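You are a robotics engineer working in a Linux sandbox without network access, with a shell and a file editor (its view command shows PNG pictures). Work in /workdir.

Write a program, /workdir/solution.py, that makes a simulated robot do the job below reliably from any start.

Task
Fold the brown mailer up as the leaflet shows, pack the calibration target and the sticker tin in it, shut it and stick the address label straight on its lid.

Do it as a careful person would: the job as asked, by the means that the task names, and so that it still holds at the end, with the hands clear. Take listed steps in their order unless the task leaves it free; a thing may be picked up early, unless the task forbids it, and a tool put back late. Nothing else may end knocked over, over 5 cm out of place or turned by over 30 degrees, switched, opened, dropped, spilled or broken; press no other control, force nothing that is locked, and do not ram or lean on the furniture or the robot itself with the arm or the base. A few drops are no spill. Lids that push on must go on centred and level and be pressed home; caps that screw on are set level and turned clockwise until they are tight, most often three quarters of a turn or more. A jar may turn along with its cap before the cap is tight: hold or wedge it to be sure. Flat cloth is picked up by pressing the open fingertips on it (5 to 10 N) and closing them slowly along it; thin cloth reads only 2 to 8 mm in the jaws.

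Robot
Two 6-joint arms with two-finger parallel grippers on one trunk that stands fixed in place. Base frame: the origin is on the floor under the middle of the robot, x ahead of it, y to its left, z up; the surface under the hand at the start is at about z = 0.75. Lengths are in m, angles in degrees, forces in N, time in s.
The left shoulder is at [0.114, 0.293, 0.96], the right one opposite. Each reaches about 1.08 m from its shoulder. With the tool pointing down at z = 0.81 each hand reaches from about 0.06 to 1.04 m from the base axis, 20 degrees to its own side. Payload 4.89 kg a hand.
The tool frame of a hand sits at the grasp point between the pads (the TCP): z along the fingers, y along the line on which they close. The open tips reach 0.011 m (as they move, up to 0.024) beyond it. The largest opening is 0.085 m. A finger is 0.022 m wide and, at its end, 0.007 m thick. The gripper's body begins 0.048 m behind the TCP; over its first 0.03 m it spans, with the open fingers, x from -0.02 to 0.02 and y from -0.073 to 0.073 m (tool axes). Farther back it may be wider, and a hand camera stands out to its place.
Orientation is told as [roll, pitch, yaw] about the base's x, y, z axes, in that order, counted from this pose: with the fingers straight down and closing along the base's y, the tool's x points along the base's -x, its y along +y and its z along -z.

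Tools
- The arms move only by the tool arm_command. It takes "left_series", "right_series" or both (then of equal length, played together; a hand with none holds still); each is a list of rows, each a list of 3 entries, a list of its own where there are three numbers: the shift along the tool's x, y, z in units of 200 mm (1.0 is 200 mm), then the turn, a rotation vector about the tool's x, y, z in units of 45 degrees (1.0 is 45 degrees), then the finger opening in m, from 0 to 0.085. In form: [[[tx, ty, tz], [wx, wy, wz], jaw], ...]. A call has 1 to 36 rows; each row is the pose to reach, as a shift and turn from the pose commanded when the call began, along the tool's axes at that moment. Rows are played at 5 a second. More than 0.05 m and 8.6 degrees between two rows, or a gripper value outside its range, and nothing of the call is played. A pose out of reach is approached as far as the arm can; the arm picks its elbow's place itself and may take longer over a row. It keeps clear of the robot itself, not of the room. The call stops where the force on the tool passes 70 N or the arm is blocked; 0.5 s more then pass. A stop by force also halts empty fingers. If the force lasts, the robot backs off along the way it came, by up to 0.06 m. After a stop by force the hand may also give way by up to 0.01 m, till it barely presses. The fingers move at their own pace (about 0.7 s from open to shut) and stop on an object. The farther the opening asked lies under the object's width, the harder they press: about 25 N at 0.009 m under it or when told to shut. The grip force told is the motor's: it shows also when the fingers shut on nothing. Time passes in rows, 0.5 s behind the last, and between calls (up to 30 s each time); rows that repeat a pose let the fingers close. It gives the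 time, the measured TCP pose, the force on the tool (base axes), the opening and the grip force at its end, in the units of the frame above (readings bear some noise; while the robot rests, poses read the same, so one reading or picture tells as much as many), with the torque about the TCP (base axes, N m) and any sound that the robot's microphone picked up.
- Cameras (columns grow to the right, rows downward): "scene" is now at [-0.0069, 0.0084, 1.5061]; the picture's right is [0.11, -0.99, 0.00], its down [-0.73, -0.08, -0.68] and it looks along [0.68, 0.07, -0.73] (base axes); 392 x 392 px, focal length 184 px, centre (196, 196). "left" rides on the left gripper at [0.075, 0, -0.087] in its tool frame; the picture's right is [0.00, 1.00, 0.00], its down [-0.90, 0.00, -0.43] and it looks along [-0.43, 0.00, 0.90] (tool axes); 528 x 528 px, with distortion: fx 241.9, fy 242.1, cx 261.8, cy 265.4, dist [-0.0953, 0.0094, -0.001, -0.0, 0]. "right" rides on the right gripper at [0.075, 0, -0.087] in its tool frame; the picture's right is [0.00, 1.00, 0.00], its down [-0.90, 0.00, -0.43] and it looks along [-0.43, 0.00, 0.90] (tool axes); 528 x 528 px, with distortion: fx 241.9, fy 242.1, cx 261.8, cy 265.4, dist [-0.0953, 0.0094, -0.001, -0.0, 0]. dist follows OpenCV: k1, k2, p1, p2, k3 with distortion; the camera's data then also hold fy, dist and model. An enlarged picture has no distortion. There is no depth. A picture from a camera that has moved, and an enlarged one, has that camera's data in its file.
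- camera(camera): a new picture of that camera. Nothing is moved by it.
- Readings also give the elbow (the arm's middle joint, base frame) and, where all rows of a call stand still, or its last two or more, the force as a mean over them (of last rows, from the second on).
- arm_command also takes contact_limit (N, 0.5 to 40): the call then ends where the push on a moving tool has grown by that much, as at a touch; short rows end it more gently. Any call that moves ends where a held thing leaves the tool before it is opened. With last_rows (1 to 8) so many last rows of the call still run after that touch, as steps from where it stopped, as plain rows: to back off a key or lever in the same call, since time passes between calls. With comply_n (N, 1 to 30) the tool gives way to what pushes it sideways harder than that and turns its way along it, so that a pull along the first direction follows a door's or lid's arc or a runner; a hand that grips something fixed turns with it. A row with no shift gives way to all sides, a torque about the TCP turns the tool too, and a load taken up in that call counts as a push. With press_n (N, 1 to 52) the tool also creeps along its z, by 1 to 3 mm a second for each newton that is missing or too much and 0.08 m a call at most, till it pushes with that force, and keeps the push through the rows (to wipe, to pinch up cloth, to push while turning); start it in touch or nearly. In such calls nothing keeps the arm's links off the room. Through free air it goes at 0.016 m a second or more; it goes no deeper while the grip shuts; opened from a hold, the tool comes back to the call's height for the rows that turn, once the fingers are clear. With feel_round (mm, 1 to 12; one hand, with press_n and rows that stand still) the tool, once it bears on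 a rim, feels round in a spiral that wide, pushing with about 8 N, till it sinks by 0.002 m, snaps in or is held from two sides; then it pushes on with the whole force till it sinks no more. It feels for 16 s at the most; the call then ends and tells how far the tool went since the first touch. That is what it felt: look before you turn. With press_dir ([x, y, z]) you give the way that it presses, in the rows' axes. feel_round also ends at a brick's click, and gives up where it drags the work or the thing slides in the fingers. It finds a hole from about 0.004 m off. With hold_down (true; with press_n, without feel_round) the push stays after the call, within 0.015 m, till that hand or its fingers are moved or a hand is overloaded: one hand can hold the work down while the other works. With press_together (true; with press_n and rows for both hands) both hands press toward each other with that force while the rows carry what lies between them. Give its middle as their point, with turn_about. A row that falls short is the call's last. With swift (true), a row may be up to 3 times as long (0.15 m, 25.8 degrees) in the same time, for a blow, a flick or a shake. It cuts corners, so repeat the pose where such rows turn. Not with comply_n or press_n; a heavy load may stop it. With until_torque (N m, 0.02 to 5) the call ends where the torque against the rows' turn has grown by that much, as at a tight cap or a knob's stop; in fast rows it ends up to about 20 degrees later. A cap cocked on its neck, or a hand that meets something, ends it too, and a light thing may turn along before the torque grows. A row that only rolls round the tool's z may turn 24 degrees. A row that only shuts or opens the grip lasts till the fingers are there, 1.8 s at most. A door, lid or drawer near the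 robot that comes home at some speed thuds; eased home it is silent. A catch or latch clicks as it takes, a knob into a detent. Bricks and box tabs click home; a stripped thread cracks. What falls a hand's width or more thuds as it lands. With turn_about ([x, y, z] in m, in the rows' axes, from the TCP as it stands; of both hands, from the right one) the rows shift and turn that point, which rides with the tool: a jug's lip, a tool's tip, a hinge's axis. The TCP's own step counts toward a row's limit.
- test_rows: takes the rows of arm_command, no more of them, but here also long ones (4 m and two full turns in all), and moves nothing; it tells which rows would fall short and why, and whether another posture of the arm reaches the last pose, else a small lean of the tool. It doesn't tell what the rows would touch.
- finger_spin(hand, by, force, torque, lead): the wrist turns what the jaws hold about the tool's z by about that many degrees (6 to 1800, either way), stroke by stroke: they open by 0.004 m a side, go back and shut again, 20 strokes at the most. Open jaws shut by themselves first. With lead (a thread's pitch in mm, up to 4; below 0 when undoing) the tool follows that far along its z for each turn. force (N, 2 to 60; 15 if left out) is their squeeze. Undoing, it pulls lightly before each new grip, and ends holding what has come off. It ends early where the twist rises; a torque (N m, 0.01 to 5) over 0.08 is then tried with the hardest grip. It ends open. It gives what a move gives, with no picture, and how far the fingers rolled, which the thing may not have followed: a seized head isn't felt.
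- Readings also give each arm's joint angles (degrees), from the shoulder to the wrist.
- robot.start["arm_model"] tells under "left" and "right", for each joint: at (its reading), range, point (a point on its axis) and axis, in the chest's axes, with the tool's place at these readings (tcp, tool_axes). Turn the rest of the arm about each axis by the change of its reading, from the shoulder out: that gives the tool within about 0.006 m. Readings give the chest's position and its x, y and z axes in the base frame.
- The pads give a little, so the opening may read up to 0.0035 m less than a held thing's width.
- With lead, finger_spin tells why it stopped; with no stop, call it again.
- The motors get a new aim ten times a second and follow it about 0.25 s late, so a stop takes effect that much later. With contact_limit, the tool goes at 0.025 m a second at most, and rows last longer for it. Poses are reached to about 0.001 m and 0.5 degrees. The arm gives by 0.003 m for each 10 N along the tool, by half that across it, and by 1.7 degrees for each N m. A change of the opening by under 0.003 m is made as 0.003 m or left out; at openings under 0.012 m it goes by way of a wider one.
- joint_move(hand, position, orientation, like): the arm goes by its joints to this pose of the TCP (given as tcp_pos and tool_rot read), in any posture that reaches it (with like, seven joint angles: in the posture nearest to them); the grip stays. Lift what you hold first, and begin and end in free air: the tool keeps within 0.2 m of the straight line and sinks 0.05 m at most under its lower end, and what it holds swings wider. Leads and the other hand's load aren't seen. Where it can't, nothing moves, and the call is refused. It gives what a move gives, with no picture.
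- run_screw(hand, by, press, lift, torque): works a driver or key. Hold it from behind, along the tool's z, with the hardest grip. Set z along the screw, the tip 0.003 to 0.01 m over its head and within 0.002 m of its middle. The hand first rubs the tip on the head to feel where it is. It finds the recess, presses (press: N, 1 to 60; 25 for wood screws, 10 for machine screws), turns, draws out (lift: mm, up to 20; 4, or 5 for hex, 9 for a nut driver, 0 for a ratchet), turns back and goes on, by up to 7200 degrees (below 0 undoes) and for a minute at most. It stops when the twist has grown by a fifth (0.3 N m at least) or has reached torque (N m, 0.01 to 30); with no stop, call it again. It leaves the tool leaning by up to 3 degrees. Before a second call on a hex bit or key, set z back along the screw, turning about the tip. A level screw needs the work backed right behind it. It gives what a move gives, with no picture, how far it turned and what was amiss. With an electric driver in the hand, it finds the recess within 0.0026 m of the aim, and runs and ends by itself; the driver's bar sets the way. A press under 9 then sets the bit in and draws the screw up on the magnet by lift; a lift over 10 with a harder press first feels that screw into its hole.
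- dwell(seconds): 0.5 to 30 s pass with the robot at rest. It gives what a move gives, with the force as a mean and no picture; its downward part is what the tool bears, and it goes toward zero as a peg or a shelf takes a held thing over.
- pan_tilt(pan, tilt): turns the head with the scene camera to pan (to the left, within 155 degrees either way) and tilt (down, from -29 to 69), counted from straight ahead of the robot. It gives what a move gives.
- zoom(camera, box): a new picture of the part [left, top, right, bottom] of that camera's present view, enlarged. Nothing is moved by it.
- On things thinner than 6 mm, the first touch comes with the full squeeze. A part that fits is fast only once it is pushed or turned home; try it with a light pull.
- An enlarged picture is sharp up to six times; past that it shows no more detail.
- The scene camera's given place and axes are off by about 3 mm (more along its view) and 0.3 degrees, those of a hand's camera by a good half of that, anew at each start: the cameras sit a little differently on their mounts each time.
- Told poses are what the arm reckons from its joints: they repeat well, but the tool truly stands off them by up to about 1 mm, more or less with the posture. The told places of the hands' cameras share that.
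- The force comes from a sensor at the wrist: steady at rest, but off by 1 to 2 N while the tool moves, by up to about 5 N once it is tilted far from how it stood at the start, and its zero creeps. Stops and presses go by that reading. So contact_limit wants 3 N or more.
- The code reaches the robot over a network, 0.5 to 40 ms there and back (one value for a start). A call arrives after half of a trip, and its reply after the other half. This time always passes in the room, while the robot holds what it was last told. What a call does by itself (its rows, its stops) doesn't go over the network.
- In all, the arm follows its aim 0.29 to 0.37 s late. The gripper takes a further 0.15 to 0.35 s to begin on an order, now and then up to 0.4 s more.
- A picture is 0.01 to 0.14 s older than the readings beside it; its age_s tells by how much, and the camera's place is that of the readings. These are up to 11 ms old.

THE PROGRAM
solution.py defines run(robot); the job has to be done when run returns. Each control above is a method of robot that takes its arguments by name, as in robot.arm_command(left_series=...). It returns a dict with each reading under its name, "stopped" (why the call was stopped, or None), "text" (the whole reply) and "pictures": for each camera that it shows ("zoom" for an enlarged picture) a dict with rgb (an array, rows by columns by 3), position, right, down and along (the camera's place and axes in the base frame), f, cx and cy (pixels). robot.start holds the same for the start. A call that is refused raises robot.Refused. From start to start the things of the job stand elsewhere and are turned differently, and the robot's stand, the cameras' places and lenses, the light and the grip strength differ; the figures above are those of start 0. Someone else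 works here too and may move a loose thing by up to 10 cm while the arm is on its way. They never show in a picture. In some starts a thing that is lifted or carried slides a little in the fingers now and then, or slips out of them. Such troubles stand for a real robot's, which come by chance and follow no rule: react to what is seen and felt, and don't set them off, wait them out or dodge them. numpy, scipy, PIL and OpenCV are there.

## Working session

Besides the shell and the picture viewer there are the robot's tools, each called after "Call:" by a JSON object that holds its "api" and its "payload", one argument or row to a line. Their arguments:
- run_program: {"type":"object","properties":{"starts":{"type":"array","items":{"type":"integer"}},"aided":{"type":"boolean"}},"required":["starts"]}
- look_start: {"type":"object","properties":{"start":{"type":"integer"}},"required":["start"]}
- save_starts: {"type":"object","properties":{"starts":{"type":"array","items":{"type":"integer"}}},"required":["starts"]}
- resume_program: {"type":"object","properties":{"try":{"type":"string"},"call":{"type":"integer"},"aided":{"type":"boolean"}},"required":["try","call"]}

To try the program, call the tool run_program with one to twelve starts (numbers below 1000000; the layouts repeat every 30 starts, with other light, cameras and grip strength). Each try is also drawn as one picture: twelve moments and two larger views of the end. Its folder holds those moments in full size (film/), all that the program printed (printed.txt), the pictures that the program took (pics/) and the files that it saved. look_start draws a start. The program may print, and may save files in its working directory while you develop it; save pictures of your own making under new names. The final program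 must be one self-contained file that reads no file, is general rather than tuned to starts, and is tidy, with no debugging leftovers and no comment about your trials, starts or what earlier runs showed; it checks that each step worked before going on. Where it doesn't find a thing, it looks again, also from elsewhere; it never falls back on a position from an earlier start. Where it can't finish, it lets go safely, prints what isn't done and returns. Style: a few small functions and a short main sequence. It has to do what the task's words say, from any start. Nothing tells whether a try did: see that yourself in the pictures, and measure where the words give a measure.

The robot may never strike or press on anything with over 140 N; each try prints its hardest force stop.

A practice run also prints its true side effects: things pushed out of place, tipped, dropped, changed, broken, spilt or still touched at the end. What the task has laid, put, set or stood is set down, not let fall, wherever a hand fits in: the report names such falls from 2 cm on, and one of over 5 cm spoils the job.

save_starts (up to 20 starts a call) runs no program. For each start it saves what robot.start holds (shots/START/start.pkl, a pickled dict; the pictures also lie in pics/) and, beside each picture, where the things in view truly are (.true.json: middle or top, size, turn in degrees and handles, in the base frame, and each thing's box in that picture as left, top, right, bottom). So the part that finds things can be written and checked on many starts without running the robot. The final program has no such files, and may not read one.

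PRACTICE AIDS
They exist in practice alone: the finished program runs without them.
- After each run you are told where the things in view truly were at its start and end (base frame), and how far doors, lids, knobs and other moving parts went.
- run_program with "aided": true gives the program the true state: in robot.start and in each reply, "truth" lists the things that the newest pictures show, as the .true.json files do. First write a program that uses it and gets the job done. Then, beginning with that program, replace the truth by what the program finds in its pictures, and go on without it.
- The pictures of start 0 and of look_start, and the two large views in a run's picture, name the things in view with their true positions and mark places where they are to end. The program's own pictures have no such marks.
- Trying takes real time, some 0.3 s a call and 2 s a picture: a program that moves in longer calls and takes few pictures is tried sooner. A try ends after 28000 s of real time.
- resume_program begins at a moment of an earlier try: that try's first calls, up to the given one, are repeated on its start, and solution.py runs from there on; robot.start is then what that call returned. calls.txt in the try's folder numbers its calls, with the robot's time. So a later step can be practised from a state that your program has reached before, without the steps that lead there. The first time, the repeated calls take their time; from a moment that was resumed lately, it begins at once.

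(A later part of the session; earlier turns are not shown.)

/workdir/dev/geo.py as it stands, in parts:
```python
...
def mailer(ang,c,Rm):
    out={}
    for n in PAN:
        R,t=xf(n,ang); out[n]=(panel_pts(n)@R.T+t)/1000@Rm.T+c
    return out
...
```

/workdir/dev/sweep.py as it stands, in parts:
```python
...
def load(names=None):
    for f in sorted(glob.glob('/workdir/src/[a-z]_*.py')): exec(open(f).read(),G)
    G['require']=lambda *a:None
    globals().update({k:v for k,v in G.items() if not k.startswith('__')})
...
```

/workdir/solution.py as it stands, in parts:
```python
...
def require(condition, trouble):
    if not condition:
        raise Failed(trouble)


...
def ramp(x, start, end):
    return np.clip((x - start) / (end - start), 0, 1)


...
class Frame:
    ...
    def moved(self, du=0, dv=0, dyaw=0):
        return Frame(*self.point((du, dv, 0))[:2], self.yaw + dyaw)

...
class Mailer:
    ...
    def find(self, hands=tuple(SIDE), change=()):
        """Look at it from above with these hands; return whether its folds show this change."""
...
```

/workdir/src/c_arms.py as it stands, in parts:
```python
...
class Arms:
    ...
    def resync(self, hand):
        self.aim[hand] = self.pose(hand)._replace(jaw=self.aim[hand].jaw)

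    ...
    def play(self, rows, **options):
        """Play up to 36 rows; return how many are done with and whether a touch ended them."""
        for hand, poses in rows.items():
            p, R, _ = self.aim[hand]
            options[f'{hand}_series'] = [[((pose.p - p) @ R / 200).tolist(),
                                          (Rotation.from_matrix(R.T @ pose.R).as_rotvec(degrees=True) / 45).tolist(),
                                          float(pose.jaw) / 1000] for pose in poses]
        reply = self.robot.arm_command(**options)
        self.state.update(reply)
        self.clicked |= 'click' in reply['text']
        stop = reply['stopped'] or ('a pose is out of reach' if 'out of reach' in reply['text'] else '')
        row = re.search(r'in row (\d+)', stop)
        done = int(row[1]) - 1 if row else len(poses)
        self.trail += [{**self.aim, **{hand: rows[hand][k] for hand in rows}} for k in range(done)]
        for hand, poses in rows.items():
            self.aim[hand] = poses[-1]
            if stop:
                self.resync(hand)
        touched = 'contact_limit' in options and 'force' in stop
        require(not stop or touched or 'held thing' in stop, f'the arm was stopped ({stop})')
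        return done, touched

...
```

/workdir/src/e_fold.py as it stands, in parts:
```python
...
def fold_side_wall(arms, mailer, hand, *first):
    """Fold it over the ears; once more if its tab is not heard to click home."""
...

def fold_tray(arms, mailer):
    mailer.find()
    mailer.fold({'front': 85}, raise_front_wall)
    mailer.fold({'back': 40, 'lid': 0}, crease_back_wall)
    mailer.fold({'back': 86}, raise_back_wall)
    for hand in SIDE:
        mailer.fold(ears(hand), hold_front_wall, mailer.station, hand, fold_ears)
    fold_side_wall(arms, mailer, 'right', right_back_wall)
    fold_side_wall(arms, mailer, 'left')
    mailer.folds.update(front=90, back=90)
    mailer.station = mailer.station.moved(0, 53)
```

```bash
cd /workdir && cat dev/plan_rows.py dev/probe_show.py dev/mk.sh; python3 dev/probe_show.py 2>&1 | head -80
```

```text
"""collect all rows of the job for virtual stations -> /workdir/dev/rows.pkl (for test_rows probing)"""
import sys; sys.path.insert(0,"/workdir/dev")
import sweep
from sweep import *
G=sweep.G
class Rec(Arms):
    def __init__(s):
        s.aim={h:overhead(Frame(600,60,-90),240,aside=SIDE[h]*150) for h in SIDE}; s.trail=[]; s.all=[]; s.tag=''; s.state={'left_grip_force':20}; s.label=False
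    clicked=property(lambda s:True,lambda s,v:None)
    def pose(s,h): return s.aim[h]
    def force(s,h): return np.zeros(3)
    def wait(s,t): pass
    def look(s,*h): return []
    def pinches_card(s,h): return True
    def play(s,rows,**o):
        n=len(next(iter(rows.values())))
        for i in range(n):
            for h,p in rows.items(): s.aim[h]=p[i]
            if i%2==0 or i==n-1: s.all.append((s.tag,{h:(s.aim[h].p,s.aim[h].R,s.aim[h].jaw) for h in SIDE}))
        return n,False
NAMES='raise_front_wall crease_back_wall raise_back_wall hold_front_wall fold_ears right_back_wall raise_side_wall lock_side_wall find_item pick put fold_wing crease_tuck close_lid find_label take_label lay_label press_label tip_back'.split()
ORIG={n:G[n] for n in NAMES}
def one(edge,y,dv=0,feeder=None,board=None):
    a=Rec(); b=Bench(Frame(edge,0,-90),board or Frame(edge+180,y+330,-100),feeder or Frame(edge+160,y-340,-80))
    G['choose_station']=lambda b:Frame(edge+22+dv,y,-90)
    G['sight_mailer']=lambda v,near,folds,*k:Sighting(near,folds,1); G['misfit']=lambda *k:0
    G['sight_item']=lambda v,item,floor,near,reach,**k:near
    G['holds']=lambda a,item:a.aim['left'].jaw==item.width-10; G['find_feeder']=lambda v,near,r:near; G['sight_label']=lambda v,near,*k:near
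    G['holds_label']=lambda a:a.label; done=set()
    G['sight_inside']=lambda item,m:(m.find(),np.zeros(3) if item.name in done else None)[1]
    def hook(n):
        def w(*k,**kw):
            old=a.tag; a.tag=n+''.join(' '+x for x in k if isinstance(x,str)); r=ORIG[n](*k,**kw); a.tag='after '+a.tag
            if n=='put': done.add(k[1].name)
            if n=='take_label': a.label=r=True
            if n=='lay_label': a.label=False
            return r
        G[n]=w
    for n in ORIG: hook(n)
    M=Mailer(a,b,G['choose_station'](b)); G['fold_tray'](a,M); G['pack'](a,TARGET,M,b); G['pack'](a,TIN,M,b)
    G['hold_front_wall'](a,M.frame,M.station,'left',G['tip_back']); G['shut'](a,M); G['stick_label'](a,M,b)
    return a.all
if __name__=='__main__':
    out={k:one(*k) for k in eval(sys.argv[1])}
    if len(sys.argv)>2: out={k:[r for r in v if re.search(sys.argv[2],r[0])] for k,v in out.items()}
    print({k:len(v) for k,v in out.items()}); pickle.dump(out,open('/workdir/dev/rows.pkl','wb'))
import pickle,glob,re
o=pickle.load(open(sorted(glob.glob('/workdir/runs/*/probe.pkl'))[-1],'rb'))
for key,k,tags,t in o:
    for h,rows,why in re.findall(r'(\w+) hand would fall short: row ([\d, ]+) \(([^)]*)\)',t):
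        rows=[int(x) for x in rows.split(',')]
        print(key,k,h,f'{rows[0]}-{rows[-1]}({len(rows)})',sorted({tags[r-1] for r in rows}),why.replace("the arm would meet the robot's ",'')[:170])
#!/bin/bash
# mk.sh [final | "STOP_AT list" "REPLAY tuple"]
cd /workdir; cat src/[a-z]_*.py > solution.py
[ "$1" = final ] && exit
cat dev/hook.py >> solution.py; echo "STOP_AT = ${1:-[]}; REPLAY = ${2:-None}" >> solution.py
python3 -m pyflakes solution.py 2>/dev/null | grep -v "_P\b"; python3 -m py_compile solution.py
(390, -40, -6) 0 right 10-18(9) ['raise_front_wall'] row 10: body; short by 0.013 m and 0.0 degrees; another posture of the arm reaches the last pose
(390, -40, -6) 756 right 22-36(15) ['take_label'] row 22: body; short by 0.002 m and 6.0 degrees; no clear posture reaches the last pose from here; it does with the tool turned by [-4.0, -14.0, 4.0] degrees about the bas
(390, 30, -6) 0 right 9-17(9) ['raise_front_wall'] row 9: body; short by 0.013 m and 0.0 degrees; another posture of the arm reaches the last pose
(390, 90, -6) 0 right 9-17(9) ['raise_front_wall'] row 9: body; short by 0.013 m and 0.0 degrees; another posture of the arm reaches the last pose
(390, 170, -6) 0 right 10-18(9) ['raise_front_wall'] row 10: body; short by 0.013 m and 0.0 degrees; another posture of the arm reaches the last pose
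(390, 170, -6) 144 left 24-36(13) ['fold_ears left'] row 24: body; short by 0.008 m and 7.0 degrees; another posture of the arm reaches the last pose
(390, 170, -6) 180 left 4-4(1) ['fold_ears left'] row 4: body; short by 0.011 m and 0.0 degrees; another posture of the arm reaches the last pose
(590, 200, 6) 504 left 6-14(6) ['put'] row 6: the arm would meet the other arm; short by 0.004 m and 0.0 degrees; another posture of the arm reaches the last pose
(590, 200, 6) 684 right 22-24(3) ['after crease_tuck'] row 22: joint 3 at its end (1 is at the shoulder
```

```bash
cd /workdir && ls runs | tail -30; grep -h -i "edge\|station" runs/05[89]_*/log.txt | cut -c1-200 | head -50; cat runs/059_start71/printed.txt | head -40
```

```text
054_start15
054_start16
054_start17
054_start19
054_start8
054_start9
055_start8
056_start19
057_start16
058_start30
058_start31
058_start32
058_start33
058_start34
058_start36
058_start40
058_start43
058_start44
058_start48
059_start35
059_start37
059_start38
059_start39
059_start42
059_start45
059_start46
059_start47
059_start49
059_start71
060_start11
   edge 491.0 -90.0 board (769.6,468.6,72.9) blank (667.2,174.2,240.9) err(-0.7,-1.3,-0.1) [ 0.22  0.46  4.37 -0.03  0.03 -0.06] [ 0.54 -0.2  -0.22  0.05  0.31 -0.22]
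#12 17s slide_to_station
#24 41s slide_to_station
   edge 441.0 -90.0 board (568.4,443.5,76.5) blank (668.2,18.7,-0.2) err(0.2,-0.3,-0.2) [-0.85 -1.5   1.15  0.04 -0.06 -0.02] [-0.38 -0.2   3.64  0.03 -0.02 -0.06]
#12 16s slide_to_station
   edge 541.0 -90.0 board (733.7,246.5,173.8) err(0.4,-1.5,-0.2) blank (718.7,-59.6,239.2) err(0.6,0.1,0.2) [ 0.31  0.08 -0.39  0.    0.03 -0.01] [-0.37 -0.41  3.81  0.05 -0.03 -0.01]
#12 16s slide_to_station
#24 39s slide_to_station
   edge 491.0 -90.0 board (711.6,371.8,34.2) err(3.0,1.8,0.2) blank (606.8,54.5,286.8) err(1.6,0.3,-0.2) [-0.18  0.25 -0.24  0.   -0.04  0.02] [ 1.04  0.32  0.11 -0.03  0.03  0.05]
#12 16s slide_to_station
   edge 490.0 -90.0 board (734.9,449.9,107.3) blank (634.3,80.9,255.9) err(-0.7,-0.9,-0.1) [-0.08  2.08 -0.06 -0.01 -0.24 -0.03] [-0.32  2.48  0.62 -0.01 -0.05 -0.05]
#12 19s slide_to_station
   edge 441.0 -90.2 board (619.6,359.1,100.2) err(3.3,2.0,0.2) blank (564.8,-32.0,259.5) err(0.8,1.0,-0.5) [ 0.92 -1.26 -0.19  0.05  0.02 -0.03] [ 1.11 -0.18  0.7   0.02  0.03 -0.  ]
#12 16s slide_to_station
   edge 591.0 -90.2 board (706.2,281.0,115.2) err(1.1,2.5,0.2) blank (722.4,-85.4,236.3) err(-0.1,-0.8,0.3) [-0.38 -0.41 -3.83  0.09 -0.47  0.02] [-0.58  2.17  0.36 -0.02 -0.04 -0.  ]
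#12 16s slide_to_station
   edge 442.0 -90.0 board (730.3,409.6,-3.2) err(-3.2,-0.7,-0.2) blank (609.7,65.7,200.0) err(-0.5,0.5,0.0) [-0.18  0.05 -0.54  0.39 -0.07  0.04] [-0.58  0.43  0.73 -0.03 -0.03 -0.02]
#12 16s slide_to_station
#24 44s slide_to_station
   edge 541.0 -90.0 board (795.3,457.2,-0.2) blank (683.9,135.8,45.3) err(-0.9,2.1,0.3) [ 0.55  0.41 -0.29 -0.01  0.04 -0.02] [ 1.1   1.72  0.24 -0.02  0.31  0.02]
#12 18s slide_to_station
#24 44s slide_to_station
   edge 541.0 -90.0 board (693.1,395.8,66.7) err(0.4,-3.0,-0.3) blank (744.7,84.6,301.2) err(-0.1,1.0,0.2) [-0.24  2.44  0.99 -0.02 -0.13 -0.  ] [-0.2   0.08  0.34 -0.    0.01  0.  ]
#12 15s slide_to_station
#24 40s slide_to_station
   edge 541.0 -90.2 board (789.4,306.7,80.4) err(-0.5,-1.7,-0.6) blank (657.6,45.5,204.5) err(0.1,-0.6,-0.5) [-0.18 -0.14 -0.18  0.14 -0.37 -0.36] [ 0.97  0.61  2.58 -0.03  0.01  0.03]
#12 15s slide_to_station
#24 41s slide_to_station
   edge 492.0 -90.0 board (796.8,486.6,136.9) err(-1.4,-1.8,-0.1) blank (700.8,183.5,187.3) err(0.2,0.5,0.3) [0.11 2.86 4.52 0.   0.   0.02] [-0.09  1.11 -0.47 -0.02  0.01  0.03]
#12 16s slide_to_station
#25 48s slide_to_station
   edge 490.0 -90.0 board (717.7,363.2,116.5) err(2.1,-0.7,-0.5) blank (626.3,-17.3,293.6) err(0.3,0.1,-0.4) [-1.47 -0.11  0.65  0.   -0.05 -0.02] [-1.16 -0.01 -1.96  0.02 -0.01 -0.06]
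#12 15s slide_to_station
   edge 440.0 -90.0 board (663.1,461.3,143.2) err(-2.2,-0.1,0.2) blank (556.0,105.4,275.0) err(-0.4,-0.0,-0.0) [-0.35  0.11  2.12 -0.   -0.03  0.01] [-0.35  0.23  3.61 -0.01 -0.02 -0.  ]
#12 17s slide_to_station
   edge 443.0 -90.0 board (598.6,496.0,104.4) err(-3.3,-0.8,0.4) blank (640.7,169.3,229.5) err(0.8,1.6,0.5) [-0.53  0.42 -0.62 -0.01 -0.06 -0.03] [ 0.25 -0.15  0.29  0.02 -0.01 -0.01]
#12 16s slide_to_station
   edge 541.0 -90.0 board (721.9,315.2,92.9) err(-0.7,1.2,-0.1) blank (694.1,-27.1,243.3) err(0.1,0.1,0.3) [ 0.11  0.56 -0.57 -0.03 -0.04 -0.03] [ 0.52 -0.    2.02  0.01  0.05 -0.1 ]
#12 17s slide_to_station
#24 38s slide_to_station
   edge 491.0 -90.0 board (665.2,379.5,30.0) err(-0.4,0.9,-0.0) blank (707.8,-11.0,176.7) err(0.2,0.0,-0.3) [-0.55  0.48  1.76 -0.02 -0.05  0.02] [ 0.58  2.09  2.69 -0.02  0.04  0.02]
#12 16s slide_to_station
#28 52s slide_to_station
#40 86s slide_to_station
   edge 491.0 -90.0 board (773.5,370.9,138.3) err(0.4,1.8,0.3) blank (626.6,22.0,295.4) err(-0.7,0.9,0.4) [ 0.23  0.43  0.31 -0.02  0.02  0.03] [-0.54  2.06  0.74 -0.02 -0.12  0.01]
#12 15s slide_to_station
   edge 491.0 -90.2 board (771.3,398.6,81.2) blank (670.5,89.0,299.4) err(-0.6,0.9,0.4) [ 0.24  0.25 -0.89 -0.01  0.01  0.01] [ 0.09  0.02  0.46  0.01  0.02 -0.06]
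#12 15s slide_to_station
   edge 394.0 -90.0 board (582.8,423.0,76.2) err(-1.4,1.5,0.2) blank (554.3,2.3,307.0) err(-0.8,1.0,0.0) [ 0.09 -0.48  0.02  0.07 -0.01  0.03] [-1.69  2.43  0.35 -0.02 -0.01 -0.04]
#12 15s slide_to_station
```

```bash
cd /workdir && cat dev/hook.py; cat dev/probe.py
```

```text
# ================= dev hooks
import pickle as _pk, time as _tm, traceback as _tb
_LOG = []
def log(*a):
    _LOG.append(' '.join(str(x) for x in a))
    if _P.echo: print(_LOG[-1])
    else: open('log.txt', 'w').write('\n'.join(_LOG) + '\n')
def _pack(r):
    r = dict(r)
    if r.get('pictures'): r['pictures'] = {k: {**p, 'rgb': cv2.imencode('.png', np.ascontiguousarray(p['rgb']))[1]} for k, p in r['pictures'].items()}
    return r
def _unpack(r):
    r = dict(r)
    if r.get('pictures'): r['pictures'] = {k: {**p, 'rgb': cv2.imdecode(p['rgb'], 1)} for k, p in r['pictures'].items()}
    return r
class _Stop(BaseException): pass
class _Proxy:
    def __init__(s, robot, old=None, upto=0):
        s.r, s.n, s.old, s.upto, s.truth, s.t = robot, 0, old, upto, {}, 0
        s.echo = False; s.Refused = robot.Refused if robot else ZeroDivisionError
        s.rec = [old[0] if old else ('start', {}, _pack(robot.start))]; s.start = _unpack(s.rec[0][2]); s.see(s.start)
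    def see(s, r):
        T = r.get('truth') or []; T = T if isinstance(T, list) else T['things']
        s.truth.update({t['name']: t for t in T}); s.t = r.get('time_s', s.t)
    def __getattr__(s, name):
        def call(**kw):
            s.n += 1
            if s.n <= s.upto:
                if s.old[s.n][0] != name: log('!! replay mismatch', s.n, name, s.old[s.n][0]); raise _Stop
                s.rec.append(s.old[s.n]); r = _unpack(s.old[s.n][2])
            else:
                if not s.r: raise _Stop
                try: r = getattr(s.r, name)(**kw)
                except s.Refused as e: log(f'#{s.n} REFUSED', e); raise
                s.rec.append((name, kw, _pack(r)))
            s.see(r)
            heard = [l for l in r['text'].split('\n') if 'heard' in l or 'out of reach' in l]
            big = [f'{h[0]}F{np.round(r[h + "_wrist_force"])}' for h in SIDE if h + '_wrist_force' in r and np.linalg.norm(r[h + '_wrist_force']) > 36 and name != 'camera']
            if r.get('stopped') or heard or big: log(f'   #{s.n}', str(r.get('stopped') or '')[:70], *[h[:60] for h in heard], *big)
            return r
        return call
_NAMES = {'front wall': 'front', 'back wall': 'back', 'lid': 'lid', 'tuck flap': 'tuck', **{f'{h} {a}': f'{h[0].upper()}{b}' for h in SIDE for a, b in (('outer wall', 'out'), ('wall top', 'top'), ('inner wall', 'in'), ('front ear', 'fe'), ('back ear', 'be'), ('lid wing', 'wing'))}}
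def _tf(name):
    t = _P.truth.get(name); return t and Frame(t['centre'][0] * 1000, t['centre'][1] * 1000, t['yaw'])
def _err(f, name, per=360):
    g = _tf(name)
    if not f: return 'None'
    return '(%.1f,%.1f,%.1f)' % (f.x, f.y, f.yaw) + (' err(%.1f,%.1f,%.1f)' % (*g.local(f.origin)[:2], wrap(f.yaw - g.yaw, per)) + (' tilt%d' % _P.truth[name]['tilt'] if _P.truth[name]['tilt'] else '') if g else '')
def _folds(): return ' '.join(f"{_NAMES.get(n[13:], n[13:])}{t['now']:.0f}" for n, t in _P.truth.items() if abs(t.get('now', 0)) > 1.5)
def _wrap(name, before=None, after=None):
    fn = globals().get(name)
    if not fn: return
    def w(*a, **k):
        if before: before(*a, **k)
        r = fn(*a, **k)
        if after: after(r, *a, **k)
        return r
    globals()[name] = w
def _step(name):
    def before(*a, **k):
        tag = name + ''.join(' ' + (x if isinstance(x, str) else x.name) for x in a if isinstance(x, (str, Item)))
        log(f'#{_P.n} {_P.t:.0f}s {tag}')
        if tag in STOP_AT: raise _Stop
    _wrap(name, before)
for _n in ('survey slide_to_station slide_blank raise_front_wall crease_back_wall raise_back_wall fold_ears right_back_wall raise_side_wall lock_side_wall '
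           'hold_front_wall tip_back pack pick put shut fold_wing crease_tuck close_lid stick_label take_label lay_label press_label let_go').split(): _step(_n)
_wrap('sight_mailer', after=lambda r, *a, **k: log(f'   #{_P.n} mailer', _err(r.frame, 'brown mailer'), 'sup %.2f' % r.support, *[f'{n}={v:.0f}' for n, v in r.folds.items() if v != round(v)], '|', _folds()))
_wrap('sight_item', after=lambda r, v, item, *a, **k: log(f'   #{_P.n}', item.name, _err(r, item.name, 180), 'sup %.2f' % _SUP[0]))
_wrap('sight_label', after=lambda r, *a, **k: log(f'   #{_P.n} label', _err(r, 'address label'), 'sup %.2f' % _SUP[0]))
_wrap('find_feeder', after=lambda r, *a, **k: log(f'   #{_P.n} feeder', _err(r, 'label feeder'), 'sup %.2f' % _SUP[0]))
_wrap('survey', after=lambda r, arms: log('   edge %.1f %.1f' % (r[0].edge.x, r[0].edge.yaw), 'board', _err(r[0].board, 'kitting board', 180), 'blank', _err(r[1], 'brown mailer'), *[np.round(m, 2) for m in arms.mounts.values()]))
_wrap('sight_inside', after=lambda r, *a: log(f'   #{_P.n} inside', r if r is None else np.round(r[:2], 1)))
_wrap('press_lid', after=lambda r, *a: log(f'   #{_P.n} lid height {r:.1f}'))
_SUP = [0]
_wrap('refine', after=lambda r, *a, **k: _SUP.__setitem__(0, r.support))
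_wrap('best_of', after=lambda r, *a, **k: _SUP.__setitem__(0, r.support))
_run = run
def run(robot, replay=None, echo=False):
    global _P
    replay = replay or REPLAY
    old = _pk.load(open(f'/workdir/runs/{replay[0]}/rec.pkl', 'rb')) if replay else None
    _P = _Proxy(robot, old, min(replay[1], len(old) - 1) if replay else 0); _P.echo = echo; t0 = _tm.time()
    def say(*a): log('PRINT', *a)
    globals()['print'] = print if echo else say
    try: _run(_P)
    except _Stop: log('dev stop')
    except Exception: log(_tb.format_exc())
    log(f'end #{_P.n} {_P.t:.0f}s real {_tm.time() - t0:.0f}s cpu {_tm.process_time():.0f}s |', _folds())
    if robot: _pk.dump(_P.rec, open('rec.pkl', 'wb'))
import pickle, re, numpy as np
from scipy.spatial.transform import Rotation
DOWN=np.diag([-1.,1,-1])
def run(robot):
    S=robot.start; out=[]
    P={h:(np.array(S[h+'_tcp_pos'])*1000,Rotation.from_euler('xyz',S[h+'_tool_rot'],degrees=True).as_matrix()@DOWN) for h in('left','right')}
    for key,rows in pickle.load(open('/workdir/dev/rows.pkl','rb')).items():
        k=0
        while k<len(rows):
            n=36
            while True:
                ch=rows[k:k+n]
                kw={h+'_series':[[((r[h][0]-p)@R/200).tolist(),(Rotation.from_matrix(R.T@r[h][1]).as_rotvec(degrees=True)/45).tolist(),float(r[h][2])/1000] for _,r in ch] for h,(p,R) in P.items()}
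                try: t=robot.test_rows(**kw)['text']; break
                except robot.Refused as e:
                    n=n//2
                    if n==0: t=str(e); n=1; break
            out.append((key,k,[c[0] for c in ch],t)); k+=n
    pickle.dump(out,open('probe.pkl','wb'))
```

```bash
cd /workdir && python3 - <<'E'
import pickle,glob
for f in sorted(glob.glob('runs/0[45]*/rec.pkl')):
    try: rec=pickle.load(open(f,'rb'))
    except Exception as e: print(f,e); continue
    for i,(n,kw,r) in enumerate(rec):
        t=r.get('text','')
        if 'reach' in t or 'short' in t:
            print(f,i,n,r.get('stopped'),[l for l in t.split('\n') if 'reach' in l or 'short' in l])
E
sed -n 1,40p runs/059_start71/log.txt | cut -c1-220
```

```text
runs/050_start5/rec.pkl 187 arm_command None ['left hand out of reach, approached as far as the arm can: row 9 (row 9: the arm would meet the other arm; short by 0.016 m and 4.0 degrees)']
runs/050_start5/rec.pkl 189 arm_command None ['left hand out of reach, approached as far as the arm can: row 4 (row 4: the arm would meet the other arm; short by 0.026 m and 0.0 degrees)']
runs/059_start71/rec.pkl 25 arm_command None ["right hand out of reach, approached as far as the arm can: row 10 (row 10: the arm would meet the robot's body; short by 0.003 m and 0.0 degrees)"]
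#0 0s survey
   #4 feeder (543.1,-249.6,279.7) err(-4.9,-2.1,-0.3) sup 0.61
   edge 394.0 -90.0 board (582.8,423.0,76.2) err(-1.4,1.5,0.2) blank (554.3,2.3,307.0) err(-0.8,1.0,0.0) [ 0.09 -0.48  0.02  0.07 -0.01  0.03] [-1.69  2.43  0.35 -0.02 -0.01 -0.04]
   #12 mailer (554.4,2.2,307.0) err(-0.7,1.0,0.0) sup 0.94 | 
#12 15s slide_to_station
   #16 mailer (554.7,1.7,307.1) err(-0.2,1.0,0.1) sup 0.89 | 
#16 19s slide_blank
   #24 mailer (419.8,91.7,-92.3) err(-0.7,-0.2,-0.3) sup 0.83 | 
#24 37s raise_front_wall
   #25  right hand out of reach, approached as far as the arm can: r
PRINT Backing out because the arm was stopped (a pose is out of reach).
   #30 mailer (419.9,91.9,-92.3) err(-0.9,-0.1,-0.3) sup 0.51 front=94 | 
   #30 mailer (419.7,91.8,-92.3) err(-0.8,-0.3,-0.3) sup 0.83 | 
#30 45s raise_front_wall
   #33 stopped in row 3 (left hand): the force on the tool changed by as much
   #42 mailer (421.8,91.8,-92.5) err(-1.8,0.7,-0.5) sup 0.92 front=82 | front81
#42 75s crease_back_wall
   #45 stopped in row 3 (left hand): the force on the tool changed by as much
   #56 mailer (421.1,94.4,-92.2) err(-1.4,0.1,-0.2) sup 0.94 front=80 back=35 lid=5 | front79 back38
#56 107s raise_back_wall
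   #59 stopped in row 3 (right hand): the force on the tool changed by as muc
   #70 mailer (418.3,95.0,-91.3) err(-1.0,0.2,-0.3) sup 0.90 front=80 back=84 lid=4 | front79 Rbe-12 back87 Lbe-12
#70 142s hold_front_wall left
#73 149s fold_ears left
   #82 mailer (416.4,88.5,-90.5) err(-0.5,0.4,-0.5) sup 0.92 front=81 back=75 lid=3 | front80 Rbe-12 back78 Lfe87 Lbe81
#82 173s hold_front_wall right
#85 180s fold_ears right
   #94 mailer (416.1,90.9,-90.2) err(-0.9,0.1,-0.2) sup 0.94 front=81 back=75 lid=3 | Rfe87 front80 Rbe83 back78 Lfe87 Lbe80
#94 203s hold_front_wall right
#97 210s right_back_wall right
#100 220s raise_side_wall right
#104 230s lock_side_wall right
   #108 stopped in row 2 (right hand): the held thing left the tool; the comma
   #111 stopped in row 2 (right hand): the held thing left the tool; the comma
   #117 stopped in row 4 (right hand): the force on the tool changed by as muc heard: click
   #123 mailer (417.4,90.8,-89.9) err(-0.8,0.4,0.1) sup 0.96 front=89 back=87 lid=3 | Rfe89 Rout90 front90 Rtop89 Rin91 Rbe89 back86 Lfe87 Lbe80
#123 256s hold_front_wall left
#126 264s raise_side_wall left
#130 274s lock_side_wall left
   #134 stopped in row 2 (left hand): the held thing left the tool; the comman
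```

```bash
cd /workdir && python3 - <<'E'
import pickle,numpy as np
from scipy.spatial.transform import Rotation as Ro
DOWN=np.diag([-1.,1,-1])
for f,idx,h in (('runs/059_start71/rec.pkl',25,'right'),('runs/050_start5/rec.pkl',187,'left'),('runs/050_start5/rec.pkl',189,'left')):
    rec=pickle.load(open(f,'rb'))
    def pose(r): return np.array(r[h+'_tcp_pos'])*1000, Ro.from_euler('xyz',r[h+'_tool_rot'],degrees=True).as_matrix()@DOWN
    for i in (idx,idx+1):
        n,kw,r=rec[i]
        j=i-1
        while h+'_tcp_pos' not in rec[j][2]: j-=1
        p0,R0=pose(rec[j][2])
        if n!='arm_command' or h+'_series' not in kw: print(i,n); continue
        exp=p0+R0@np.array(kw[h+'_series'][-1][0])*200
        print(f,i,len(kw[h+'_series']),'expected from measured',exp.round(1),'got',pose(r)[0].round(1))
E
```

```text
runs/059_start71/rec.pkl 25 10 expected from measured [289.3  56.1 751.1] got [287.8  55.5 754.5]
runs/059_start71/rec.pkl 26 11 expected from measured [ 414.   -60.1 1013.4] got [ 412.7  -62.6 1013. ]
runs/050_start5/rec.pkl 187 11 expected from measured [641.2 -94.7 848.9] got [614.8 -57.  866.3]
runs/050_start5/rec.pkl 188 20 expected from measured [614.8 -57.  769.3] got [615.2 -57.1 867.8]
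runs/050_start5/rec.pkl 189 6 expected from measured [615.2 -57.1 950. ] got [615.  -57.5 867. ]Traceback (most recent call last):
  File "<stdin>", line 8, in <module>
IndexError: list index out of range
```

```bash
cd /workdir && python3 - <<'E'
import pickle,glob,numpy as np
for f in sorted(glob.glob('runs/05[89]*/rec.pkl')):
    rec=pickle.load(open(f,'rb'))
    T={}
    for n,kw,r in rec:
        t=r.get('truth') or []; t=t if isinstance(t,list) else t['things']
        T.update({x['name']:x for x in t})
    fd=T['label feeder']
    j=np.array([r['right_joint angles'] for n,kw,r in rec[-70:] if 'right_joint angles' in r])
    ja=np.array([r['right_joint angles'] for n,kw,r in rec if 'right_joint angles' in r])
    jl=np.array([r['left_joint angles'] for n,kw,r in rec if 'left_joint angles' in r])
    edge=[l for l in open(f.replace('rec.pkl','log.txt')) if ' edge ' in l][0].split()[1]
    print(f[5:16],edge,np.round(np.array(fd['centre'][:2])*1000),round(fd['yaw']),'max elbow label',j[:,3].max(),'all R',ja[:,3].max(),'L',jl[:,3].max())
print([ (j['range']) for j in rec[0][2]['arm_model']['right']['joints']] if 'joints' in rec[0][2]['arm_model']['right'] else rec[0][2]['arm_model']['right'])
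E
```

```text
058_start30 491.0 [ 733. -170.] -76 max elbow label 127.3 all R 143.7 L 143.4
058_start31 441.0 [ 608. -229.] -100 max elbow label 128.6 all R 147.0 L 147.2
058_start32 541.0 [ 745. -330.] -60 max elbow label 135.6 all R 141.7 L 136.1
058_start33 491.0 [ 678. -355.] -100 max elbow label 130.6 all R 143.3 L 143.0
058_start34 490.0 [ 697. -247.] -128 max elbow label 127.8 all R 143.7 L 143.3
058_start36 441.0 [ 676. -368.] -106 max elbow label 135.9 all R 149.7 L 148.8
058_start40 591.0 [ 744. -362.] -63 max elbow label 136.4 all R 136.4 L 127.7
058_start43 442.0 [ 576. -341.] -103 max elbow label 141.2 all R 149.2 L 148.7
058_start44 541.0 [ 684. -170.] -102 max elbow label 112.5 all R 128.6 L 133.5
058_start48 541.0 [ 746. -207.] -76 max elbow label 122.8 all R 134.7 L 134.8
059_start35 541.0 [ 784. -372.] -113 max elbow label 120.8 all R 135.5 L 135.2
059_start37 492.0 [ 713. -266.] -107 max elbow label 126.6 all R 143.3 L 143.3
059_start38 490.0 [ 733. -351.] -98 max elbow label 127.3 all R 143.5 L 143.4
059_start39 440.0 [ 663. -283.] -113 max elbow label 132.6 all R 149.0 L 149.2
059_start42 443.0 [ 591. -258.] -70 max elbow label 149.5 all R 149.5 L 148.1
059_start45 541.0 [ 677. -355.] -91 max elbow label 134.9 all R 136.2 L 136.4
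059_start46 491.0 [ 643. -338.] -90 max elbow label 138.9 all R 143.5 L 143.0
059_start47 491.0 [ 674. -317.] -82 max elbow label 137.2 all R 143.4 L 143.3
059_start49 491.0 [ 705. -281.] -118 max elbow label 126.4 all R 143.5 L 142.8
059_start71 394.0 [ 546. -254.] -80 max elbow label 148.8 all R 152.9 L 152.5
{'at': [19.5, 13.6, 0.0, 96.4, 110.03, 90.0, 19.54], 'range': [[-170.0, 170.0], [-95.0, 112.0], [0.0, 0.0], [2.0, 164.0], [-66.0, 273.0], [-170.0, 170.0], [-175.0, 175.0]], 'point': [[0.06, -0.42, 0.0], [0.0139, -0.2899, 0.0], [0.0139, -0.2899, 0.0], [0.1519, -0.38, 0.4131], [0.4991, -0.2571, 0.279], [0.4567, -0.1374, 0.279], [0.551, -0.104, 0.179]], 'axis': [[0.0, 0.0, 1.0], [-0.3338, 0.9426, 0.0], [0.0, 0.0, 0.0], [-0.3338, 0.9426, 0.0], [0.3338, -0.9426, 0.0], [-0.9426, -0.3338, -0.0004], [0.0004, 0.0002, -1.0]], 'slides': [False, False, False, False, False, False, False], 'tcp': [0.5511, -0.1039, 0.037], 'tool_axes': [[-1.0, 0.0007, -0.0004], [0.0007, 1.0, 0.0002], [0.0004, 0.0002, -1.0]]}
```

```bash
cd /workdir && cat dev/ed.py && python3 - <<'E'
import re
def sub(f,a,b):
    s=open(f).read(); assert s.count(a)==1,(f,a,s.count(a)); open(f,'w').write(s.replace(a,b))
sub('src/c_arms.py',"""        stop = reply['stopped'] or ('a pose is out of reach' if 'out of reach' in reply['text'] else '')
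""","""        stop = reply['stopped'] or ''
        short = [1000 * float(gap) for gap in re.findall(r'short by ([\\d.]+) m', reply['text'])]
""")
sub('src/c_arms.py',"""            if stop:
                self.resync(hand)
        touched = 'contact_limit' in options and 'force' in stop
""","""            if stop or short:
                self.resync(hand)
        touched = 'contact_limit' in options and 'force' in stop
        require(max(short, default=0) < 10, 'a pose is out of reach')
""")
sub('src/e_fold.py',"""def fold_tray(arms, mailer):
    mailer.find()
""","""def fold_tray(arms, mailer):
    \"\"\"Only the side walls need the mailer right at the edge, where the arms may be cramped by the trunk.\"\"\"
    at_edge = mailer.station
    mailer.station = at_edge.moved(0, 50 * ramp(at_edge.x, 460, 360))
    mailer.find()
""")
sub('src/e_fold.py',"""    fold_side_wall(arms, mailer, 'right', right_back_wall)
""","""    mailer.station = at_edge
    fold_side_wall(arms, mailer, 'right', right_back_wall)
""")
sub('src/e_fold.py',"""    mailer.station = mailer.station.moved(0, 53)
""","""    mailer.station = at_edge.moved(0, 53)
""")
E
python3 dev/plan_rows.py "[(390,-40,-6),(390,90,-6),(390,170,-6),(340,60,-6),(440,170,-6)]" && cp dev/probe.py solution.py
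```

```text
def sub(fn,a,b):
    s=open('/workdir/src/'+fn).read(); assert s.count(a)==1,(fn,a,s.count(a)); open('/workdir/src/'+fn,'w').write(s.replace(a,b))
def between(fn,a,b,new):
    s=open('/workdir/src/'+fn).read(); i=s.index(a); j=s.index(b,i) if b else len(s); open('/workdir/src/'+fn,'w').write(s[:i]+new+s[j:])
{(390, -40, -6): 934, (390, 90, -6): 933, (390, 170, -6): 934, (340, 60, -6): 936, (440, 170, -6): 885}
```

Call:
{"api": "run_program", "payload": {
  "starts": [11],
  "aided": true
}}

```text
start 11: the program ran to its end; ended at 5 s after 129 calls; force stops 0; side effects: none; picture: runs/061_start11/film.png
truly, at the start (base frame, m): brown mailer middle [0.554, 0.001, 0.751], turned -53.0 degrees; calibration target middle [0.544, 0.431, 0.766], turned -99.0 degrees; brown mailer inside top [0.557, 0.003, 0.753], turned -53.0 degrees; sticker tin middle [0.628, 0.41, 0.766], turned -111.0 degrees; address label middle [0.486, -0.265, 0.825], turned -80.0 degrees; kitting board middle [0.581, 0.422, 0.754], turned -104.0 degrees; brown mailer right front ear middle [0.555, -0.133, 0.751], turned to -0.0 degrees (shut 90.0, open 0.0); brown mailer right outer wall middle [0.624, -0.093, 0.751], turned to -0.0 degrees (shut 90.0, open 0.0); brown mailer front wall middle [0.49, -0.047, 0.751], turned to 0.0 degrees (shut 90.0, open 0.0); label feeder middle [0.546, -0.254, 0.787], turned -80.0 degrees; brown mailer right wall top middle [0.644, -0.119, 0.751], turned to -0.0 degrees (shut 90.0, open 0.0); brown mailer right inner wall middle [0.663, -0.144, 0.751], turned to -0.0 degrees (shut 90.0, open 0.0); brown mailer right back ear middle [0.681, -0.037, 0.751], turned to 0.0 degrees (shut 90.0, open 0.0); brown mailer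 back wall middle [0.618, 0.049, 0.751], turned to -0.0 degrees (shut 90.0, open 0.0); table scale tare button middle [0.694, 0.72, 0.769], slid to -0.0 (shut 0.0, open 0.002); brown mailer left front ear middle [0.426, 0.039, 0.751], turned to -0.0 degrees (shut 90.0, open 0.0)
truly, at the end (base frame, m): brown mailer middle [0.554, 0.001, 0.751], turned -53.0 degrees; calibration target middle [0.544, 0.431, 0.766], turned -99.0 degrees; brown mailer inside top [0.557, 0.003, 0.753], turned -53.0 degrees; sticker tin middle [0.628, 0.41, 0.766], turned -111.0 degrees; address label middle [0.486, -0.265, 0.825], turned -80.0 degrees; kitting board middle [0.581, 0.422, 0.754], turned -104.0 degrees; brown mailer right front ear middle [0.555, -0.133, 0.751], turned to -0.0 degrees (shut 90.0, open 0.0); brown mailer right outer wall middle [0.624, -0.093, 0.751], turned to -0.0 degrees (shut 90.0, open 0.0); brown mailer front wall middle [0.49, -0.047, 0.751], turned to 0.0 degrees (shut 90.0, open 0.0); label feeder middle [0.546, -0.254, 0.787], turned -80.0 degrees; brown mailer right wall top middle [0.644, -0.119, 0.751], turned to -0.0 degrees (shut 90.0, open 0.0); brown mailer right inner wall middle [0.663, -0.144, 0.751], turned to -0.0 degrees (shut 90.0, open 0.0); brown mailer right back ear middle [0.681, -0.037, 0.751], turned to 0.0 degrees (shut 90.0, open 0.0); brown mailer back wall middle [0.618, 0.049, 0.751], turned to -0.0 degrees (shut 90.0, open 0.0); table scale tare button middle [0.694, 0.72, 0.769], slid to -0.0 (shut 0.0, open 0.002); brown mailer left front ear middle [0.426, 0.039, 0.751], turned to -0.0 degrees (shut 90.0, open 0.0)
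truly, parts that move: brown mailer right front ear turns from 90 (shut) to 0 (open) degrees: -0 at the start, -0 to -0 on the way, -0 at the end; brown mailer right outer wall turns from 90 (shut) to 0 (open) degrees: -0 at the start, -0 to -0 on the way, -0 at the end; brown mailer front wall turns from 90 (shut) to 0 (open) degrees: 0 at the start, 0 to 0 on the way, 0 at the end; brown mailer right wall top turns from 90 (shut) to 0 (open) degrees: -0 at the start, -0 to -0 on the way, -0 at the end; brown mailer right inner wall turns from 90 (shut) to 0 (open) degrees: -0 at the start, -0 to -0 on the way, -0 at the end; brown mailer right back ear turns from 90 (shut) to 0 (open) degrees: 0 at the start, 0 to 0 on the way, 0 at the end; brown mailer back wall turns from 90 (shut) to 0 (open) degrees: -0 at the start, -0 to -0 on the way, -0 at the end; table scale tare button slides from 0 (shut) to 2 (open) mm: -0 at the start, -0 to -0 on the way, -0 at the end
```

```bash
cd /workdir && dev/mk.sh final && python3 dev/probe_show.py
```

```text
(390, -40, -6) 792 right 34-36(3) ['take_label'] row 34: body; short by 0.002 m and 6.0 degrees; no clear posture reaches the last pose from here; it does with the tool turned by [-4.0, -14.0, 4.0] degrees about the bas
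(390, -40, -6) 828 right 1-15(15) ['take_label'] row 1: body; short by 0.012 m and 3.0 degrees; another posture of the arm reaches the last pose
(340, 60, -6) 0 right 36-36(1) ['raise_front_wall'] row 36: body; short by 0.016 m and 0.0 degrees; no clear posture reaches the last pose from here; it does with the tool turned by [-10.0, 11.0, 1.0] degrees about the bas
(340, 60, -6) 36 right 1-8(8) ['raise_front_wall'] row 1: body; short by 0.009 m and 1.0 degrees; another posture of the arm reaches the last pose
(340, 60, -6) 324 right 35-36(2) ['raise_side_wall right'] row 35: body; short by 0.029 m and 0.0 degrees; no clear posture reaches the last pose from here; it does with the tool turned by [-15.0, 0.0, 0.0] degrees about the base
(340, 60, -6) 360 right 1-6(6) ['raise_side_wall right'] row 1: body; short by 0.025 m and 3.0 degrees; another posture of the arm reaches the last pose
(340, 60, -6) 432 left 4-12(9) ['raise_side_wall left'] row 4: body; short by 0.032 m and 4.0 degrees; another posture of the arm reaches the last pose
```

```bash
cd /workdir && dev/mk.sh && cat dev/lg.sh
```

```text
#!/bin/bash
# lg.sh [-s] NNN... : logs; -s = only the unusual lines
cd /workdir; S=0; [ "$1" = -s ] && S=1 && shift
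for d in $( [ -z "$1" ] && ls -d runs/* | tail -1 || for n in "$@"; do ls -d runs/${n}*; done); do echo "== $d"
python3 - $d $S <<'P'
import sys,re
d,S=sys.argv[1],int(sys.argv[2]); last={}; out=[]; seen=set()
for l in open(d+'/log.txt'):
    l=l.rstrip()
    if '|' in l:
        a,b=l.split('|'); now=dict(re.findall(r'([A-Za-z]+)(-?\d+)',b)); l=a+'|'+' '.join(k+v for k,v in now.items() if abs(int(v)-int(last.get(k,0)))>2 or l.startswith('end') and k in('lid','tuck')); last=now
    l=l.replace('the force on the tool changed by as much','touch').replace('the force on the tool changed by as muc','touch').replace('stopped in ','').replace(' hand)',')')
    if re.search(r'touch$|held thing',l) and not (S==0 and 'held' in l): continue
    if S:
        if l.startswith('#'):
            tag=l.split(' ',2)[2]
            if tag in seen and not tag.startswith('hold_front'): out.append('AGAIN '+l)
            seen.add(tag); continue
        m=re.search(r'err\(([-\d.]+),([-\d.]+),([-\d.]+)\).*sup ([\d.]+)',l)
        if m and max(abs(float(m[1])),abs(float(m[2])))<3.6 and abs(float(m[3]))<1.5 and float(m[4])>(.5 if 'feeder' in l else .68): continue
        if 'click' in l or 'inside None' in l or 'None sup 0.[012]' in l or 'None sup 0.0' in l or '   edge' in l: continue
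    out.append(l[:200])
print('\n'.join(out))
P
done
```

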